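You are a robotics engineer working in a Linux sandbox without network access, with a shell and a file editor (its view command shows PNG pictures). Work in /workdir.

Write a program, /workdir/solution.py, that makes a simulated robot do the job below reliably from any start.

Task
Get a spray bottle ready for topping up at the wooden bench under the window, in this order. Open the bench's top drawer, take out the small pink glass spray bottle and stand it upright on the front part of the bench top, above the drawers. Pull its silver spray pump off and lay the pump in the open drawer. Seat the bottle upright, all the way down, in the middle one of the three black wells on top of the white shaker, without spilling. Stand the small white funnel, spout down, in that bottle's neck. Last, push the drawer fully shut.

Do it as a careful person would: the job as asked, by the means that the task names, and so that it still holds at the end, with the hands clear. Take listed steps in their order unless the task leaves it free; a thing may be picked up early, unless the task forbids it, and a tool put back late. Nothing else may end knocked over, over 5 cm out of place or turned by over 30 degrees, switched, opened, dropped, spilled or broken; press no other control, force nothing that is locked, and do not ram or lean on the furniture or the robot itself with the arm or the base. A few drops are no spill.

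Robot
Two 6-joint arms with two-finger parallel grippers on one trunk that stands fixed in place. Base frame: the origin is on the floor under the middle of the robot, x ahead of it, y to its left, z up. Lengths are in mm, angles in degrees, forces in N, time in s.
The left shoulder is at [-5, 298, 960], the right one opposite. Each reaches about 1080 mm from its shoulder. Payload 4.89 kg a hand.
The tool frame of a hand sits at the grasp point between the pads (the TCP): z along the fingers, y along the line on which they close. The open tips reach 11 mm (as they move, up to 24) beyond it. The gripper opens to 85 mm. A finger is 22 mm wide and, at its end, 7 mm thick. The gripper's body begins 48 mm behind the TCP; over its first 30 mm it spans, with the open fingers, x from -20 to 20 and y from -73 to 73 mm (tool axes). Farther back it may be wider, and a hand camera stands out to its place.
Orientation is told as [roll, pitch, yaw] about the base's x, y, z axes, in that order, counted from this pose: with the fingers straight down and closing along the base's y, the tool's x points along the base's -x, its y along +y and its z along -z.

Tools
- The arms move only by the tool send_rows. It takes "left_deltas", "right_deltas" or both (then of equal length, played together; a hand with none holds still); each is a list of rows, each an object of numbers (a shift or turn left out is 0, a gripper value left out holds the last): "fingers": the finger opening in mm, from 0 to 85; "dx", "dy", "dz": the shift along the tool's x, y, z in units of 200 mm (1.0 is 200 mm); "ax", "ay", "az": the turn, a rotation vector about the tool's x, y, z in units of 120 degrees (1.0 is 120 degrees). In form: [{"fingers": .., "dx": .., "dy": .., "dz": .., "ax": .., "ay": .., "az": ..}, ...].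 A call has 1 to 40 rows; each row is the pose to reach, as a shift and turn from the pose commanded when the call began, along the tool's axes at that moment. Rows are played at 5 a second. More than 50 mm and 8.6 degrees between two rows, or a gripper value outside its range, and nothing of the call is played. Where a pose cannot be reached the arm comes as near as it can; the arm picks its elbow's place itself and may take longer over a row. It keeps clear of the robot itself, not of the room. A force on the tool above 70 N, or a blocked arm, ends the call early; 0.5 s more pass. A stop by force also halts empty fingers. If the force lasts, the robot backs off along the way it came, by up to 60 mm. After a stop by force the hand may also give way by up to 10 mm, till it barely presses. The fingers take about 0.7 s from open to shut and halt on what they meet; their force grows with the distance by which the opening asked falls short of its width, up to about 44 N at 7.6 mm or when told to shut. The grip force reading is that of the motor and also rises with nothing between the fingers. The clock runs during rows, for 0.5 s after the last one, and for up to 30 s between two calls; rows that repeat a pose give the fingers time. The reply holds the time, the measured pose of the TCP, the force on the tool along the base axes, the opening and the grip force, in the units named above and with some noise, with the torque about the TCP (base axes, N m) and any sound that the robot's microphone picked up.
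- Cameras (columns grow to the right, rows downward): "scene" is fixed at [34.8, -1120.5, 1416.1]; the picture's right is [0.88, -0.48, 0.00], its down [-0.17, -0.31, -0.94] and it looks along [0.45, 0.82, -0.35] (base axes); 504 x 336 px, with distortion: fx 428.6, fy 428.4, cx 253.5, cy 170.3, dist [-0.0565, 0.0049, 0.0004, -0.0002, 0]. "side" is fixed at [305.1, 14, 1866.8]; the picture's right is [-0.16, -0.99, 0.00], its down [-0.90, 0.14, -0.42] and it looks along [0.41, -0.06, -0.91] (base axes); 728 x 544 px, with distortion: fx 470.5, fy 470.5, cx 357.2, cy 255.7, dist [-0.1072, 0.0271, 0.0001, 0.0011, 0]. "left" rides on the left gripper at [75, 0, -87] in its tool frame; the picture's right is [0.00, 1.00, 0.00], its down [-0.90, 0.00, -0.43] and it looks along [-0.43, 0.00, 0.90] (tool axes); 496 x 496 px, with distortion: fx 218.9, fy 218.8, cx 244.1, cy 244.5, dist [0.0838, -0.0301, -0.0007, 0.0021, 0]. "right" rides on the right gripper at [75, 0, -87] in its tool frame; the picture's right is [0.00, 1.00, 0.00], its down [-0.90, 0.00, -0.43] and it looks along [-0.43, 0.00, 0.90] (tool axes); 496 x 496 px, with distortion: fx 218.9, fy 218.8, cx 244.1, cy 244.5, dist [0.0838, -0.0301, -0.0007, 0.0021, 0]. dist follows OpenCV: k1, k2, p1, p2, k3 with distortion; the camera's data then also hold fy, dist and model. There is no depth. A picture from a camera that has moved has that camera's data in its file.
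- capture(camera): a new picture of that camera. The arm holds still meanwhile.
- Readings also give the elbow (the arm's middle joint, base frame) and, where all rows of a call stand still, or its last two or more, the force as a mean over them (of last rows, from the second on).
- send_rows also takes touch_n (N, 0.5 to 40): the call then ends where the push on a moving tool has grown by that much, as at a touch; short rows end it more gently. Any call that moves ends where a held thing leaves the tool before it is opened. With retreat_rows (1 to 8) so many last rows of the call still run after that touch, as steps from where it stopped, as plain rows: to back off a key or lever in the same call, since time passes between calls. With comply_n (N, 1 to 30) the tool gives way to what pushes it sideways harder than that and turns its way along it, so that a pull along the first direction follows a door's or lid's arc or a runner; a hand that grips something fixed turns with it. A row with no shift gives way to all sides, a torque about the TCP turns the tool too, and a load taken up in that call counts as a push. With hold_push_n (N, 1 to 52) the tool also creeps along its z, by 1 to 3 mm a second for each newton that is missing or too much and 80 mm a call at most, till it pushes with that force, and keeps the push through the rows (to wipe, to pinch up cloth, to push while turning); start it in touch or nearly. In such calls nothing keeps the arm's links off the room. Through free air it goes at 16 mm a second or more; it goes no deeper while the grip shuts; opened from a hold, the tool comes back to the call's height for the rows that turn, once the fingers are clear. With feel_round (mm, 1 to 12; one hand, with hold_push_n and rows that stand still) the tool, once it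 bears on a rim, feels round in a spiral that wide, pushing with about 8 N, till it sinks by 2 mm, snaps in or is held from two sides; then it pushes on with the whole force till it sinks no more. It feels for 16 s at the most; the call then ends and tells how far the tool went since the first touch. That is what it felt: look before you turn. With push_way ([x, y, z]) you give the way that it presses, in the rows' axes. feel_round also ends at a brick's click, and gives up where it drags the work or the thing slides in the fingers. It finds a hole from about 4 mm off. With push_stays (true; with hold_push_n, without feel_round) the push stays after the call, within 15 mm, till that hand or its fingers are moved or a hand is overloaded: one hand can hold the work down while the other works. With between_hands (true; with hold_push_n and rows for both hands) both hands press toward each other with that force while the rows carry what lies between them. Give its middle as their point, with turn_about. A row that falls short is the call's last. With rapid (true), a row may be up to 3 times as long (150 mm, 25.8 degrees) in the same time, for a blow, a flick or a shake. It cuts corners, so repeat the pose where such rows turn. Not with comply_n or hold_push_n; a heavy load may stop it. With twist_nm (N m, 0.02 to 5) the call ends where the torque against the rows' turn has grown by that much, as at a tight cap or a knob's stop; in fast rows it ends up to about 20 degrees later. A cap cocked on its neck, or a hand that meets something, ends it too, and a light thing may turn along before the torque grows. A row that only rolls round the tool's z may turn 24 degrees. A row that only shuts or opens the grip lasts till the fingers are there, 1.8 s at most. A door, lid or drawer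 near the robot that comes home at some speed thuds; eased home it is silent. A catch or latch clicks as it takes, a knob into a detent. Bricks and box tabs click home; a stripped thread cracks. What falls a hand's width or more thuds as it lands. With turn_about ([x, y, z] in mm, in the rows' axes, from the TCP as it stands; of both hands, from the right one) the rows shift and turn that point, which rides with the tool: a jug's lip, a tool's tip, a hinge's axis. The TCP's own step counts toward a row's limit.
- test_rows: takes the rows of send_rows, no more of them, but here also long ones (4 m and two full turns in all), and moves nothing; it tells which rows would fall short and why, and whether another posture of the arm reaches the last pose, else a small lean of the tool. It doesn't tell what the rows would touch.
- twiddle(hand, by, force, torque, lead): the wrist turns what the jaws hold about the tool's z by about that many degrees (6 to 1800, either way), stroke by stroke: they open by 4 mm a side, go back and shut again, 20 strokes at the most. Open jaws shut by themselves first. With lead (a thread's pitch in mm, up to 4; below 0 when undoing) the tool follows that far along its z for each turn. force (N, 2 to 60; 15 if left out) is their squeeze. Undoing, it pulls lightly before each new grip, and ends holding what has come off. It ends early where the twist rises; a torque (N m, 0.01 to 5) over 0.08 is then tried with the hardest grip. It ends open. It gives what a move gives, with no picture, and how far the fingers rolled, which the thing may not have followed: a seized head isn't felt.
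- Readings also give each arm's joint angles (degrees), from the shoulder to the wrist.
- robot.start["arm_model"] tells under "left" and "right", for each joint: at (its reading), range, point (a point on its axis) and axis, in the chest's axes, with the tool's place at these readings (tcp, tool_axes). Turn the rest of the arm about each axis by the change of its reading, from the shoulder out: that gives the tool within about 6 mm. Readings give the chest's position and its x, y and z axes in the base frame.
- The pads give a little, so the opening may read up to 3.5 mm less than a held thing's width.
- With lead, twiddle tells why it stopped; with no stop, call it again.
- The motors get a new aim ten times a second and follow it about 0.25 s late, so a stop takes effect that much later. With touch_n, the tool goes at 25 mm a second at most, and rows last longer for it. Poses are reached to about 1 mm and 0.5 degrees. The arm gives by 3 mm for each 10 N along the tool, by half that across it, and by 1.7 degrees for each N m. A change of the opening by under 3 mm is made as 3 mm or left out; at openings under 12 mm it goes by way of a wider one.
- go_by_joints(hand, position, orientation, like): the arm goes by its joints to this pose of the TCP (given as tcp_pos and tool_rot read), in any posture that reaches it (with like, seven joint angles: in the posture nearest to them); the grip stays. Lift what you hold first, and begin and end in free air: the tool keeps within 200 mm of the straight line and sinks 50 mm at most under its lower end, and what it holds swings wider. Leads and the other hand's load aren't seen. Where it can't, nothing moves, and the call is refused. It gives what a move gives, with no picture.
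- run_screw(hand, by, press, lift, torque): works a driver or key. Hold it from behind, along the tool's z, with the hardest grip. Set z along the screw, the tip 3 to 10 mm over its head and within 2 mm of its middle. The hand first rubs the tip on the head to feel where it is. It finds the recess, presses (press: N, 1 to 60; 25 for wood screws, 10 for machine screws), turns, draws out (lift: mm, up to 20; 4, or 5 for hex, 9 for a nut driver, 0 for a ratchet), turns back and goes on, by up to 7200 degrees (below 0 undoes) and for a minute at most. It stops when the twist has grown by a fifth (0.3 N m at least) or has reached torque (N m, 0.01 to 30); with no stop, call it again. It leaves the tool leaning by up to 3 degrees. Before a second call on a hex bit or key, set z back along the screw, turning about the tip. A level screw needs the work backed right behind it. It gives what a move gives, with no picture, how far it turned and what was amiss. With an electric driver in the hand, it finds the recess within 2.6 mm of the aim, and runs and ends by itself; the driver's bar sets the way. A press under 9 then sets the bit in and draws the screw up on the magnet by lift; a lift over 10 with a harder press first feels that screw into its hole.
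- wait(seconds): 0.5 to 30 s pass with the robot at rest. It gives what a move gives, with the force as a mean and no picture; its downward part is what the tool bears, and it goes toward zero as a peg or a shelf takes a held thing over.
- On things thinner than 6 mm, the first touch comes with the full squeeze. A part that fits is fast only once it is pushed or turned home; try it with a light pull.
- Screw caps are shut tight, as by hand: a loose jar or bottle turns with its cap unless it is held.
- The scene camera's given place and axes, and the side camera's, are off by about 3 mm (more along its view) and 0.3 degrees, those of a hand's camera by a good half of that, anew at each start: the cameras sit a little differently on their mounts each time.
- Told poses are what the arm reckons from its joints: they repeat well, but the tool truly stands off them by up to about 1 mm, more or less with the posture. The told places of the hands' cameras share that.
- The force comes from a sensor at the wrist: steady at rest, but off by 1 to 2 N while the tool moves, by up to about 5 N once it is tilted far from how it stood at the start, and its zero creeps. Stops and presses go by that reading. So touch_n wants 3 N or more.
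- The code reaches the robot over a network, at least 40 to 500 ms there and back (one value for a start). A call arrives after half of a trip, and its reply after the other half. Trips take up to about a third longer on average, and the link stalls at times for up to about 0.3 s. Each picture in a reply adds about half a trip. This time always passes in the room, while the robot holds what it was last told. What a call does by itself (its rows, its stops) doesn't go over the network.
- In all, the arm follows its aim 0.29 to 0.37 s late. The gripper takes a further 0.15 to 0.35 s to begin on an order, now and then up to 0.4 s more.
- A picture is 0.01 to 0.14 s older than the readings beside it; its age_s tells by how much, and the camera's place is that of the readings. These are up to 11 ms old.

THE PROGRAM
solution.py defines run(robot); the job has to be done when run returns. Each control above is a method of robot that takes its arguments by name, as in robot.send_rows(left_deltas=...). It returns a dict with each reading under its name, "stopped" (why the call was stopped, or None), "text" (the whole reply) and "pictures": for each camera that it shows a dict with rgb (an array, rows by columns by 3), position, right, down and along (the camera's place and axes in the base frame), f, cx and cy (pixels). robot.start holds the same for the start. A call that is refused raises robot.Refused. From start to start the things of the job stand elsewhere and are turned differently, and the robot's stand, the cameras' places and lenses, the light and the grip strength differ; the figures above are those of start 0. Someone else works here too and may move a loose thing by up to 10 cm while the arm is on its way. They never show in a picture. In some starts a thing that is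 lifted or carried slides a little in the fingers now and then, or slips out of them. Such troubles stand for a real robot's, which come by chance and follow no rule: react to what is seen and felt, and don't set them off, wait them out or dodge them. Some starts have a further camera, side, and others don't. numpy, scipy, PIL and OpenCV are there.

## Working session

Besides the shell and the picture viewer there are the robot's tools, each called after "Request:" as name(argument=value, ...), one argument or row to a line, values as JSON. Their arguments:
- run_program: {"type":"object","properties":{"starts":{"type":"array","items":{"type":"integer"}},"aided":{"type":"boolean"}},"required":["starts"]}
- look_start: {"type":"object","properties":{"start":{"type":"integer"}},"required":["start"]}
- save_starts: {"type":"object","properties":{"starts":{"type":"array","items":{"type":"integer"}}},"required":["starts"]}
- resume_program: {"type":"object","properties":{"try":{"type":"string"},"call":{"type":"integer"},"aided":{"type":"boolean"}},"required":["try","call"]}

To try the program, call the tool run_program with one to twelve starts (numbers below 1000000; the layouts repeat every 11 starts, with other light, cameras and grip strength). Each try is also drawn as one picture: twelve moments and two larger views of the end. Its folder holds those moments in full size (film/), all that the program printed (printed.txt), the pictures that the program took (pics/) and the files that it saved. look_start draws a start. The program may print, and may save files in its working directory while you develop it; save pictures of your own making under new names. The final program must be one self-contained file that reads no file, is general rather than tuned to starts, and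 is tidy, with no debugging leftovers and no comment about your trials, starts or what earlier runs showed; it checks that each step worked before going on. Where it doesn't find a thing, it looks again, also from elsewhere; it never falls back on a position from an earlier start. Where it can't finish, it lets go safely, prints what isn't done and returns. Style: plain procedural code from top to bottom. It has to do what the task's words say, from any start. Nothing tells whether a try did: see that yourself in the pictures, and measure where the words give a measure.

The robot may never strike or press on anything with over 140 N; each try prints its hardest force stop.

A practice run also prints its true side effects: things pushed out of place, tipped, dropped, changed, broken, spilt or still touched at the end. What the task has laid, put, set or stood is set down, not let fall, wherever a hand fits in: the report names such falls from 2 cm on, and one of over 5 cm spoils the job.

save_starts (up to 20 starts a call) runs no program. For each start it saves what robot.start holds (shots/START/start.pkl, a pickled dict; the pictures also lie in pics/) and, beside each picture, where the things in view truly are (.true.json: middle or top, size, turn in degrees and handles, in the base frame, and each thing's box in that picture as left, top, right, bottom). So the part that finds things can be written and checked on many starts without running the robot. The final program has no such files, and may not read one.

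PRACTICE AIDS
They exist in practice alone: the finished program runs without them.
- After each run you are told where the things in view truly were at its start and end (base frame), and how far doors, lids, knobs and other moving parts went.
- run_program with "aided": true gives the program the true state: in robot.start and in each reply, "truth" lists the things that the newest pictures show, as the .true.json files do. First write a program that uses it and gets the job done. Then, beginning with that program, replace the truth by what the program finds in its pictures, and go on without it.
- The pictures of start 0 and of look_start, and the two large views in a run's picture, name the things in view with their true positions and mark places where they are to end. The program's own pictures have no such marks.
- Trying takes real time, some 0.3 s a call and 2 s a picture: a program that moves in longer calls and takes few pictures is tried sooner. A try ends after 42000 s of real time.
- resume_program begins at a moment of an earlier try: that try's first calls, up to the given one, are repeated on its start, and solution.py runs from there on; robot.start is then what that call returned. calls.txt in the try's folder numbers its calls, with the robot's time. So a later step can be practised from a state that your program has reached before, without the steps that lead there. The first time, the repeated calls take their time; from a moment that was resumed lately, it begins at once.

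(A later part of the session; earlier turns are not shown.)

```bash
cd /workdir/dev; ls; cat p1.py
```

```text
aided1.py
b1.py
build.sh
c1.py
c2.py
c3.py
c4.py
f1.py
f2.py
f3.py
f4.py
f5.py
f6.py
f7.py
ff.pkl
ff_0.5.pkl
ff_0.75.pkl
ff_mask.pkl
ff_nomask.pkl
g.py
head.py
key.sh
kin.py
l1.py
l2.py
l3.py
lib0.py
lib1.py
lv.py
m.png
m2.png
mont.py
o1.txt
o2.txt
p1.py
p1_old.py
p2.py
p2_old.py
p3.py
p3_old.py
pre.py
preset.py
prog.py
reach.py
s1.py
s2.py
show.py
solution_before.py
t.py
t2.py
t3.py
t4.py
t5.py
t6.py
t9.py
tail.py
vis.py
vis0.py
"""Gets the small pink spray bottle ready for topping up.

Things are found by matching their shapes in the pictures of the two hand cameras. Once the top
drawer's handle is found, all places are in the bench frame: its origin lies on the floor under the
bench's front edge, in line with the middle of the handle; x runs into the bench, y to the left and
z up. A round thing is given by a point and an axis: the bottle and its pump by the bottle's foot
and the way up from it, the funnel by the middle of its mouth and the way to its spout.
Lengths are in mm, angles in degrees, forces in N.
"""
import cv2
import numpy as np
from scipy.ndimage import maximum_filter
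from scipy.spatial import KDTree
from scipy.spatial.transform import Rotation

UP = np.array([0.0, 0.0, 1.0])
ATTEMPTS = 6  # for each step of the job
GENTLY = 6  # mm a row: the pace at which things are lifted and the bottle is carried

# The robot; its places are in the base frame.
HANDS = ("left", "right")
SHOULDERS = {"left": (-5, 298, 960), "right": (-5, -298, 960)}
PARKING = {"left": (400, 280, 1200), "right": (400, -560, 1250)}
NEAREST_HANDLE = 238  # the left hand cannot work a handle nearer to the trunk than this
CAMERA_IN_TOOL = (75, 0, -87)
PAD_SIDE = (11, 44.25, 49.25, -26, 8.3)  # the light side of an open finger's pad: x, from y, to y, from z, to z

# The furniture.
BENCH_TOP, BENCH_UNDERSIDE, SHAKER_TOP = 900, 873, 965
HANDLE_HEIGHT, HANDLE_OVERHANG = 798, 21
DRAWER_FLOOR, DRAWER_RIM, DRAWER_HALF_WIDTH, HANDLE_TO_INSIDE, DRAWER_PULL = 717, 866, 195, 56, 342
RACK_TOP, WELL_FLOOR = 1020, 984
RACK_RIMS = [(36, -89, 89), (25, -25, 25), (25, -80, -35), (25, 35, 80)]  # half depth, from y, to y
FRONT_SPOT = np.array([50.0, 60.0, BENCH_TOP])  # where the bottle is stood
MEETING = np.array([85.0, 160.0, BENCH_TOP + 95])  # where the funnel changes hands

# The things.
BOTTLE_HEIGHT = 74
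FUNNEL_RADIUS, FUNNEL_LENGTH, FUNNEL_SLANT, SPOUT_IN_NECK = 23.5, 52.5, 36, 21.5
# For each part that is gripped: its width, the opening asked to hold it, and the opening that frees it.
GRIPS = {"handle": (9.6, 0, 26), "bottle": (40, 0, 64), "collar": (24, 0, 40), "pump": (24, 0, 34),
         "spout": (7.6, 4.1, 40), "funnel": (5.5, 0, 16)}
# For a thing on its side: where on its axis it is taken, how high that is, how far the axis points
# down, and the turn from the axis's heading and the pitch of the fingers that take it.
LYING = {"bottle": (30, 20, 0, 0, 114), "pump": (73, 12.5, 18, 0, 110), "spout": (41, 7, 22, 180, 80)}
# The least score at which a thing counts as seen, standing and lying.
LEAST_SCORES = {"bottle": (0.25, 0.3), "pump": (None, 0.47), "spout": (0.42, 0.5)}

# Round things are lists of their edges, with a weight for each:
# ("wall", weight, radius, height, radius, height) is the outline of a cone or cylinder;
# ("ring" | "near" | "far", weight, radius, height, slope of its wall) is a circle or a half of it;
# a "rim" is a whole circle when it is seen from its open side, and else the near half.
HANDLE_BAR, HANDLE_LEG = [("wall", 1, 4.8, -50, 4.8, 50)], [("wall", 1, 4.8, 12, 4.8, 34)]
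CAP = [("ring", 1, 12.5, 28, 0), ("wall", 0.7, 12.5, 0, 12.5, 28), ("near", 0.5, 12.5, 0, 0)]
BODY = [("wall", 0.6, 20, 2, 20, 50), ("near", 0.4, 20, 1, 0), ("far", 0.6, 20, 50, 0),
        ("wall", 0.6, 19, 54, 11, 62)]
MOUTH = [("ring", 4, 6.6, 74, 0), ("wall", 2, 7.5, 64, 7.5, 74)]
PUMP = [("ring", 2, 12, 77.5, 0), ("near", 1, 12, 69, 0), ("wall", 2, 12, 69, 12, 77.5),
        ("ring", 1, 5.75, 93.5, 0), ("wall", 2, 5.75, 82, 5.75, 93.5)]
TUBE = [("wall", 1, 1.5, 12, 1.5, 66)]
CONE = [("rim", 1, 24, 0.5, -0.72), ("wall", 1, 23.3, 2, 5, 28)]
SPOUT = [("wall", 3, 3.9, 31, 2.7, 52.5), ("far", 2, 2.7, 52.5, 0)]

state = {}  # the newest readings, the bench frame, what has been found and what the hands hold


class Trouble(Exception):
    """A step did not go as it should."""


def check(condition, complaint):
    if not condition:
        raise Trouble(complaint)


# ---------------------------------------------------------------- geometry

def unit(vector):
    vector = np.asarray(vector, float)
    return vector / np.linalg.norm(vector, axis=-1, keepdims=True)


def length(vector):
    return np.linalg.norm(vector, axis=-1)


def way(heading, pitch=0):
    """The direction with this heading that points down by pitch."""
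    heading, pitch = np.radians(heading), np.radians(pitch)
    return np.stack(np.broadcast_arrays(np.cos(heading) * np.cos(pitch), np.sin(heading) * np.cos(pitch),
                                        -np.sin(pitch)), -1)


def heading_of(vector):
    return np.degrees(np.arctan2(vector[1], vector[0]))


def tool_axes(along, camera_side):
    """Tool axes (as columns) with the fingers along one direction and the camera toward another."""
    z = unit(along)
    x = unit(camera_side - z * (z * camera_side).sum(-1, keepdims=True))
    return np.stack([x, np.cross(z, x), z], -1)


def aim(heading, pitch):
    """Tool axes for fingers along way(heading, pitch) that close on a level line.

    The camera is under the fingers, or over them if the pitch is above 90.
    """
    return tool_axes(way(heading, pitch), way(heading, pitch + 90))


def around(middle, reach, step):
    """Values at even steps to both sides of a middle one."""
    return middle + step * np.arange(-(reach // step), reach // step + 1)


def in_bench_frame(point):
    return (np.asarray(point, float) - state["origin"]) @ state["turn"]


# ---------------------------------------------------------------- moving

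def pose(hand):
    """Place and axes of a hand's tool."""
    turn = Rotation.from_euler("xyz", state["readings"][hand + "_tool_rot"], degrees=True).as_matrix()
    return in_bench_frame(state["readings"][hand + "_tcp_pos"]), state["turn"].T @ turn @ np.diag([-1, 1, -1])


def opening(hand):
    return state["readings"][hand + "_gripper_width"]


def wrist_roll(hand):
    return state["readings"][hand + "_joint angles"][-1]


def lost(hand):
    """Whether the fingers are not halted by the part that they should hold."""
    part = state["loads"][hand]
    return bool(part) and not max(GRIPS[part][0] - 4.5, 0.7 * GRIPS[part][0]) < opening(hand) < GRIPS[part][0] + 3


def send(robot, hand, rows, **options):
    """Play rows on one hand; gives why they were stopped, if they were."""
    try:
        reply = robot.send_rows(**{hand + "_deltas": rows}, **options)
    except robot.Refused as refusal:
        raise Trouble(f"a move was refused: {refusal}") from refusal
    state["readings"].update(reply)
    check(not lost(hand), f"the {state['loads'][hand]} is not in the {hand} hand")
    return reply["stopped"]


def move(robot, hand, place, axes=None, fingers=None, step=35, **options):
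    """Move in a straight line with a soft start and end; gives why it was stopped, if it was."""
    for _ in range(4):
        start, start_axes = pose(hand)
        shift = (np.asarray(place, float) - start) @ start_axes
        turn = Rotation.from_matrix(np.eye(3) if axes is None else start_axes.T @ axes).as_rotvec(degrees=True)
        count = int(np.ceil(max(1, length(shift) / step, length(turn) / 7)))
        pace = np.ones(count) if count < 3 else np.r_[0.4, np.ones(count - 1), 0.5, 0.15]
        rows = [dict(zip(("dx", "dy", "dz", "ax", "ay", "az"), (np.r_[shift / 200, turn / 120] * share).tolist()))
                for share in np.r_[np.cumsum(pace) / pace.sum(), 1]]
        if fingers is not None:
            rows = [dict(row, fingers=float(fingers)) for row in rows]
        stopped = send(robot, hand, rows[:40], **options)
        if stopped or len(rows) <= 40:
            break
    return stopped


def go(robot, hand, place, axes=None, fingers=None, step=35, **options):
    """A move that has to arrive."""
    stopped = move(robot, hand, place, axes, fingers, step, **options)
    check(not stopped, f"the {hand} hand was stopped: {stopped}")
    check(length(pose(hand)[0] - place) < 12, f"the {hand} hand cannot reach {np.round(place)}")


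def go_by(robot, hand, shift, **options):
    go(robot, hand, pose(hand)[0] + shift, **options)


def back_off(robot, hand, distance):
    go_by(robot, hand, -distance * pose(hand)[1][:, 2], step=15)


def rise(robot, hand, height):
    """Go straight up to this height at least; from the back of the drawer, round the bench's edge."""
    (x, y, z), step = pose(hand)[0], GENTLY if state["loads"][hand] else 25
    if z < DRAWER_FLOOR + 70 and x > -60:
        go(robot, hand, (x, y, z + 36), step=step)
        go(robot, hand, (-60, y, z + 36), step=step)
    if z < height - 2:
        move(robot, hand, np.r_[pose(hand)[0][:2], height], step=step)


def lower(robot, hand, expected, limit=8):
    """Go down until the hand or its load rests on something; gives how far above the expected height that is."""
    x, y, z = pose(hand)[0]
    for _ in range(5):
        stopped = move(robot, hand, (x, y, expected - limit), step=3, touch_n=4)
        before, z = z, pose(hand)[0][2]
        if not stopped or z < expected + 3 or before - z < 2:
            break
    return z - expected


def turn_to(robot, hand, heading, pitch):
    """Turn a hand that points down to aim(heading, pitch), the way round that its wrist allows."""
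    place, axes = pose(hand)
    start, roll = heading_of(axes[:, 1]) - 90, wrist_roll(hand)
    change = roll - ((roll + start - heading + 180) % 360 - 180)
    count = int(abs(change) // 120) + 1
    for share in np.arange(1, count + 1) / count:
        go(robot, hand, place, aim(start + change * share, pitch))


def park(robot, hand):
    """Take an empty hand up and away from the bench."""
    home = in_bench_frame(PARKING[hand])
    rise(robot, hand, 1080)
    x, y, z = pose(hand)[0]
    if x > max(100, home[0] + 20):
        move(robot, hand, (max(80, home[0]), y, z))
    if abs(wrist_roll(hand)) > 140:
        turn_to(robot, hand, 0, 90)
    go(robot, hand, home, aim(0, 90), fingers=85)


# ---------------------------------------------------------------- holding

def grip(robot, hand, width):
    send(robot, hand, [{"fingers": float(width)}] * 3)


def take(robot, hand, part):
    """Shut the fingers on a part, on a thin one gently; from now on each move checks that it is held."""
    width, asked, _ = GRIPS[part]
    if width < 9:
        grip(robot, hand, 13.5)
    state["loads"][hand] = part
    grip(robot, hand, asked)


def release(robot, hand):
    part, state["loads"][hand] = state["loads"][hand], None
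    grip(robot, hand, GRIPS[part][2])


def note_load(hand, point, axis):
    """Keep in mind how a thing that is at this point and axis sits in a hand."""
    place, axes = pose(hand)
    state["in hand"][hand] = (point - place) @ axes, axis @ axes


def load_pose(hand):
    (place, axes), (point, axis) = pose(hand), state["in hand"][hand]
    return place + axes @ point, axes @ axis


def bring(robot, hand, point, axis, like=None, **options):
    """Take a hand's load to this point and axis, with tool axes as near as can be to the given or present ones."""
    own_point, own_axis = state["in hand"][hand]
    like = pose(hand)[1] if like is None else like
    axes = Rotation.align_vectors([axis], [like @ own_axis])[0].as_matrix() @ like
    go(robot, hand, point - axes @ own_point, axes, **options)
```

```bash
cd /workdir/dev; cat p2.py
```

```text
# ---------------------------------------------------------------- pictures

def hand_depth(origin, rays, hands):
    """Distance along each ray to the nearest gripper, which is taken as a few boxes."""
    depth = np.full(rays.shape[:2], 1e4)
    for tcp, axes, width in hands:
        half = width / 2
        tip = 12 + 13 * np.sqrt(max(0, 1 - (width / 85) ** 2))
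        boxes = [([-21, -50, -200], [21, 50, -47]), ([-38, -45, -200], [38, 45, -70])]
        for side in (-1, 1):
            boxes.append(([-13, side * half, -25], [13, side * (half + 13), tip]))
            boxes.append(([-20, side * half, -90], [20, side * 85, -18]))
        start, slowness = (origin - tcp) @ axes, 1 / (rays @ axes + 1e-9)
        for low, high in boxes:
            a, b = (low - start) * slowness, (high - start) * slowness
            near, far = np.minimum(a, b).max(-1), np.maximum(a, b).min(-1)
            depth = np.where((far > near) & (near > 0), np.minimum(depth, near), depth)
    return depth.astype(np.float32)


def edge_map(image, softness, power):
    """Direction (as a doubled angle) and strength of an image's edges; a power of 1 makes all equally strong."""
    gx, gy = cv2.Sobel(image, -1, 1, 0) / 8, cv2.Sobel(image, -1, 0, 1) / 8
    xx, yy, xy = [cv2.GaussianBlur(m.sum(-1), (0, 0), 0.6) for m in (gx * gx, gy * gy, gx * gy)]
    return np.dstack([xx - yy, 2 * xy]) / (xx + yy + softness ** 2)[..., None] ** power


def make_view(picture, origin, axes, hands):
    """A picture made ready for matching: edge directions, colour maps and what the hands hide."""
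    rgb = picture["rgb"].astype(np.float32)
    r, g, b = np.log(cv2.GaussianBlur(rgb, (0, 0), 0.8) + 10).transpose(2, 0, 1)
    light = (r + g + b) / 3
    lens = np.array([[picture["f"], 0, picture["cx"]],
                     [0, picture.get("fy", picture["f"]), picture["cy"]], [0, 0, 1.0]])
    dist = np.array(picture.get("dist", np.zeros(5)), float)
    rows, columns = light.shape
    pixels = np.dstack(np.meshgrid(np.arange(0.5, columns, 2), np.arange(0.5, rows, 2)))
    flat = cv2.undistortPoints(pixels.reshape(-1, 1, 2), lens, dist).reshape(pixels.shape)
    rays = unit(np.dstack([flat, np.ones(flat.shape[:2])])) @ axes
    depth = cv2.erode(hand_depth(origin, rays, hands), np.ones((3, 3)))
    return {"origin": origin, "axes": axes, "lens": lens, "dist": dist,
            "edges": edge_map(np.dstack([light, 1.2 * (r - g), 1.2 * (g - b)]), 0.05, 1),
            "crisp edges": edge_map(rgb / 255, 0.02, 0.5),
            "hands": cv2.resize(depth, (columns, rows), interpolation=cv2.INTER_NEAREST),
            "dark": -light,
            "white": light - 1.5 * np.abs(r - b),
            "brass": (g - b) - (r - g) + 0.4 * light,
            "magenta": 2 * np.clip(r + b - 2 * g, 0, 0.5),
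            "pink": 0.5 * light + np.minimum(r - g, 0.3) - 2 * (g - b)}


def look(robot, hand, hiding=HANDS):
    """A new view from a hand's camera, in which what lies behind these hands counts as unseen."""
    picture = robot.capture(camera=hand)["pictures"][hand]
    origin = in_bench_frame(picture["position"]) + pose(hand)[1] @ state["mounts"][hand]
    axes = np.array([picture["right"], picture["down"], picture["along"]]) @ state["turn"]
    return make_view(picture, origin, axes, [(*pose(side), opening(side)) for side in hiding])


def look_from(robot, hand, place, axes, fingers=None):
    stopped = move(robot, hand, place, axes, fingers)
    check(not stopped, f"the {hand} hand was stopped: {stopped}")
    return look(robot, hand)


def project(view, points):
    """Pixel positions of points."""
    local = (points - view["origin"]) @ view["axes"].T
    depth = np.maximum(local[..., 2], 1)
    x, y = np.clip(local[..., 0] / depth, -1.5, 1.5), np.clip(local[..., 1] / depth, -1.5, 1.5)
    k1, k2, p1, p2, k3 = view["dist"]
    r2 = x * x + y * y
    radial = 1 + r2 * (k1 + r2 * (k2 + r2 * k3))
    bent = np.stack([x * radial + 2 * p1 * x * y + p2 * (r2 + 2 * x * x),
                     y * radial + 2 * p2 * x * y + p1 * (r2 + 2 * y * y)], -1)
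    return (bent * np.diag(view["lens"])[:2] + view["lens"][:2, 2]).astype(np.float32)


def sample(image, pixels, mode=cv2.INTER_LINEAR):
    """Values of an image at pixel positions; zero outside of it."""
    count = pixels.size // 2
    table = np.pad(pixels.reshape(-1, 2), ((0, -count % 1024), (0, 0))).reshape(-1, 1024, 2)
    values = cv2.remap(image, table, None, mode).reshape((-1,) + image.shape[2:])
    return values[:count].reshape(pixels.shape[:-1] + image.shape[2:])


def in_sight(view, points, pixels):
    """Which points lie in the picture and are not behind a gripper."""
    distance = np.linalg.norm(points - view["origin"], axis=-1)
    return distance < sample(view["hands"], pixels, cv2.INTER_NEAREST)


# ---------------------------------------------------------------- matching shapes

def round_frame(foot, axis, eye):
    """For round things: the ways toward the eye and across, and the eye's distance and height."""
    height = ((eye - foot) * axis).sum(-1, keepdims=True)
    level = eye - foot - height * axis
    distance = np.linalg.norm(level, axis=-1, keepdims=True) + 1e-6
    toward = level / distance
    return toward[:, None], np.cross(axis, toward)[:, None], distance, height


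def outline(shape, foot, axis, eye):
    """Points, directions and weights of the edges that a round thing shows to an eye."""
    toward, across, distance, height = round_frame(foot, axis, eye)
    axis, foot = np.broadcast_to(axis, foot.shape)[:, None], foot[:, None]
    parts = []
    for kind, weight, *size in shape:
        if kind == "wall":
            r0, z0, r1, z1 = size
            slope, share = (r1 - r0) / (z1 - z0), np.tile(np.arange(0.5, 6) / 6, 2)[:, None]
            cos = (r0 + slope * (height - z0)) / distance
            sin = np.sqrt(np.maximum(1 - cos ** 2, 0)) * np.repeat([1, -1], 6)
            out = toward * np.clip(cos, -1, 1)[..., None] + across * sin[..., None]
            parts.append((foot + out * (r0 + (r1 - r0) * share) + axis * (z0 + (z1 - z0) * share),
                          unit(out * slope + axis), (sin != 0) * weight * np.hypot(r1 - r0, z1 - z0) / 6))
        else:
            r, z, slope = size
            angle = np.arange(0.5, 20) * np.pi / 10
            cos, sin = np.cos(angle)[:, None], np.sin(angle)[:, None]
            facing = distance * cos.T - r - slope * (height - z) > 0
            shown = {"ring": facing | True, "near": facing, "far": ~facing, "rim": facing | (height < z)}[kind]
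            parts.append((foot + (toward * cos + across * sin) * r + axis * z,
                          across * cos - toward * sin, shown * weight * r * np.pi / 10))
    return [np.concatenate(column, 1) for column in zip(*parts)]


def edge_match(views, edges_for):
    """How well the pictures' edges run along a model's, from -1 to 1, for each of its poses."""
    agreed, shown = 0, 0.15 * len(views)
    for view in views:
        points, ways, weights = edges_for(view["origin"])
        pixels = project(view, points)
        dx, dy = np.moveaxis(project(view, points + 0.5 * ways) - pixels, -1, 0)
        length2, edges = dx * dx + dy * dy + 1e-9, sample(view["edges"], pixels)
        agreement = (edges[..., 0] * (dy * dy - dx * dx) - edges[..., 1] * 2 * dx * dy) / length2
        weights = weights * np.sqrt(length2)
        weights = weights / (weights.sum(-1, keepdims=True) + 1e-9) * in_sight(view, points, pixels)
        agreed, shown = agreed + (agreement * weights).sum(-1), shown + weights.sum(-1)
    return agreed / shown


def colour_match(views, colour, pairs_for):
    """How much more of a colour a model's inner points show than their outer partners, -1 to 1."""
    more, shown = 0, 0.15 * len(views)
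    for view in views:
        inner, outer = pairs_for(view["origin"])
        a, b = project(view, inner), project(view, outer)
        both = in_sight(view, inner, a) & in_sight(view, outer, b)
        contrast = np.tanh(2 * (sample(view[colour], a) - sample(view[colour], b)))
        more, shown = more + (contrast * both).mean(-1), shown + both.mean(-1)
    return more / shown


def round_edges(views, shape, foot, axis=UP):
    return edge_match(views, lambda eye: outline(shape, foot, axis, eye))


def round_colour(views, colour, inner, outer, foot, axis=UP):
    return colour_match(views, colour, lambda eye: [outline(s, foot, axis, eye)[0] for s in (inner, outer)])


def placed(points, poses):
    """Model points moved to each of the poses (x, y, z, yaw)."""
    x, y, z = np.asarray(points, float).T
    cos, sin = np.cos(np.radians(poses[:, 3:])), np.sin(np.radians(poses[:, 3:]))
    return np.stack([x * cos - y * sin, x * sin + y * cos, z + 0 * cos], -1) + poses[:, None, :3]


def lattice(*ranges):
    """All combinations of the values given for each coordinate."""
    return np.stack(np.meshgrid(*[np.atleast_1d(r) for r in ranges], indexing="ij"), -1).astype(float)


def scores_of(score, poses):
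    flat = poses.reshape(-1, poses.shape[-1])
    return np.concatenate([score(flat[i:i + 4000]) for i in range(0, len(flat), 4000)]).reshape(poses.shape[:-1])


def refine(score, pose, steps):
    """Climb from a pose to the nearest best score; a step of zero keeps that coordinate."""
    moves = lattice(*[[0, -step, step] if step else [0] for step in steps]).reshape(-1, len(steps))
    pose, scale = np.array(pose, float), 1.0
    for _ in range(40):
        values = score(pose + moves * scale)
        best = values.argmax()
        pose = pose + moves[best] * scale
        scale *= 0.5 if best == 0 else 1
        if scale < 0.1:
            break
    return pose, values[best]


def peaks(score, poses, apart=5):
    """The poses of a lattice at which the score is locally best, the best first."""
    values = scores_of(score, poses)
    top = values == maximum_filter(values, apart)
    order = np.argsort(-values[top])
    return poses[top][order], values[top][order]


def best_fit(score, poses, steps):
    """The best pose and its score, from a search over a lattice."""
    return max((refine(score, pose, steps) for pose in peaks(score, poses)[0][:4]), key=lambda fit: fit[1])


# ---------------------------------------------------------------- the things of the job

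def pads_score(view, place, axes, shifts):
    """The pads of a hand's open fingers, for each of these shifts of its own camera."""
    x, y0, y1, z0, z1 = PAD_SIDE
    sides = [(x, y, z) for y in (-y1, -y0, y0, y1) for z in np.linspace(z0 + 3, z1 - 3, 10)]
    ends = [(x, side * y, z) for side in (-1, 1) for y in np.linspace(y0 + 1.5, y1 - 1.5, 5) for z in (z0, z1)]
    ways = np.array([axes[:, 2]] * len(sides) + [axes[:, 1]] * len(ends))
    return edge_match([view], lambda eye: (place + (sides + ends - shifts[:, None]) @ axes.T, ways, 1))


def handle_score(views, poses, edge=True):
    """A brass bar on two legs, under the bench's edge; the pose is the middle of the bar."""
    bar, legs = np.linspace(-52, 52, 7), [(x, side) for x in (12, 18, 24) for side in (-1, 1)]
    inner = [(0, y, 0) for y in bar] * 2 + [(x, side * 60, 0) for x, side in legs] * 2
    outer = [(x, y, 0) for x in (-12, 12) for y in bar] + [(x, side * y, 0) for y in (46, 74) for x, side in legs]
    along = way(poses[:, 3] + 90)
    value = (2 * colour_match(views, "brass", lambda eye: (placed(inner, poses), placed(outer, poses)))
             + 2 * round_edges(views, HANDLE_BAR, poses[:, :3], along)
             + sum(round_edges(views, HANDLE_LEG, poses[:, :3] + y * along, way(poses[:, 3])) for y in (-61, 61))) / 6
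    if edge:
        line = placed([(HANDLE_OVERHANG, y, BENCH_TOP - HANDLE_HEIGHT) for y in around(0, 300, 40)], poses)
        value = 0.8 * value + 0.2 * edge_match(views, lambda eye: (line, along[:, None], 1))
    return value


def rack_score(views, poses):
    """The rims of the black rack and its three wells; the pose is the middle of its top."""
    points, ways, inner, outer = [], [], [], []
    for x, y0, y1 in RACK_RIMS:
        for share in np.linspace(0.15, 0.85, 4):
            points += [(side * x, y0 + (y1 - y0) * share, 0) for side in (-1, 1)]
            points += [(x * (2 * share - 1), y, 0) for y in (y0, y1)]
            ways += [(0, 1, 0), (0, 1, 0), (1, 0, 0), (1, 0, 0)]
    for share in np.linspace(-0.9, 0.9, 5):
        inner += [(31, 89 * share, 0), (36 * share, 84, 0), (36 * share, -84, 0)]
        outer += [(41, 89 * share, 0), (36 * share, 94, 0), (36 * share, -94, 0)]
    points, ways = placed(points, poses), placed(ways, poses) - poses[:, None, :3]
    return (2 * edge_match(views, lambda eye: (points, ways, 1))
            + colour_match(views, "dark", lambda eye: (placed(inner, poses), placed(outer, poses)))) / 3


def glass_score(views, foot, axis=UP):
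    """The pink tint of the bottle's body."""
    inner = [("wall", 1, 17, 5, 17, 50), ("wall", 1, 17, 42, 12, 58), ("near", 1, 17, 3, 0)]
    outer = [("wall", 1, 23, 5, 23, 50), ("wall", 1, 24, 44, 18, 62), ("near", 1, 23, -2, 0)]
    return round_colour(views, "magenta", inner, outer, foot, axis)


def closed_bottle_score(views, foot, axis=UP):
    """The bottle with its silver pump on."""
    silver = round_colour(views, "white", [("ring", 1, 9, 77.5, 0)], [("ring", 1, 16, 75, 0)], foot, axis)
    return (4 * round_edges(views, BODY + PUMP, foot, axis) + silver + 2 * glass_score(views, foot, axis)) / 7


def mouth_score(views, foot, axis=UP):
    """The bright pink ring of the bottle's open mouth."""
    ring = [("ring", 1, 6.6, BOTTLE_HEIGHT, 0)] * 2
    beside = [("ring", 1, radius, BOTTLE_HEIGHT, 0) for radius in (2.5, 11)]
    return (round_edges(views, MOUTH, foot, axis) + round_colour(views, "pink", ring, beside, foot, axis)) / 2


def open_bottle_score(views, foot, axis=UP):
    return (2 * mouth_score(views, foot, axis) + round_edges(views, BODY, foot, axis)
            + 2 * glass_score(views, foot, axis)) / 5


def bottle_score(views, foot, axis=UP):
    """The bottle with or without its pump."""
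    return np.maximum(closed_bottle_score(views, foot, axis), open_bottle_score(views, foot, axis))


def pump_score(views, foot, axis=UP):
    """The pump by itself, with its white tube."""
    tube = round_colour(views, "white", [("wall", 1, 0.1, 13, 0.1, 66)], [("wall", 1, 5, 13, 5, 66)], foot, axis)
    return (round_edges(views, PUMP + TUBE, foot, axis) + tube) / 2


def funnel_score(views, mouth, axis=UP):
    """The white funnel before a darker ground."""
    inner = [("near", 1, 20, 3, 0), ("wall", 1, 20, 3, 2, 27), ("wall", 1, 0.5, 31, 0.5, 50)]
    outer = [("near", 1, 29, -2, 0), ("wall", 1, 27, 4, 8, 31), ("wall", 1, 7.5, 33, 6.5, 52)]
    white = round_colour(views, "white", inner, outer, mouth, axis)
    return (round_edges(views, CONE + SPOUT, mouth, axis) + white) / 2


def hanging_funnel_score(views, mouth, axis):
    """The funnel by its edges alone, which holds before a light or a dark ground and next to the fingers."""
    views = [dict(view, edges=0.2 * view["edges"] + 3.2 * view["crisp edges"]) for view in views]
    return round_edges(views, CONE + SPOUT, mouth, axis)


def standing(score, views, places):
    """Point and score of the best match for an upright thing at these places (values for x, y and z)."""
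    steps = [1, 1, 1 if np.size(places[2]) > 1 else 0]
    return best_fit(lambda points: score(views, points), lattice(*places), steps)


def lying(score, views, places, part):
    """Point, axis and score of the best match for a thing on its side at these places of a surface."""
    along, height, slant = LYING[part][:3]

    def posed(poses):
        axis = way(poses[:, 3], slant)
        return poses[:, :3] + height * UP - along * axis, axis

    poses = lattice(*places, range(0, 360, 9))
    found, value = best_fit(lambda poses: score(views, *posed(poses)), poses, (1, 1, 0, 2))
    points, axes = posed(found[None])
    return points[0], axes[0], value


def held(score, views, hand):
    """Point, axis and score of a hand's load, which may have slid and swung between the pads."""
    (place, axes), (point, axis) = pose(hand), load_pose(hand)
    pinch = place + 14 * axes[:, 2]

    def posed(slides):
        swings = Rotation.from_rotvec(slides[:, 3:] @ axes.T[:2], degrees=True)
        return pinch + swings.apply(point - pinch) + slides[:, :3] @ axes.T, swings.apply(axis)

    slides = lattice(*[around(0, *sizes) for sizes in ((12, 1.5), (1.5, 1.5), (12, 1.5), (12, 3), (21, 1.5))])
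    slide, value = best_fit(lambda slides: score(views, *posed(slides)), slides, (1, 1, 1, 2, 2))
    points, turned = posed(slide[None])
    return points[0], turned[0], value


def near(point, reach, step=3):
    """The places of a level square round a point."""
    return around(point[0], reach, step), around(point[1], reach, step), point[2]
```

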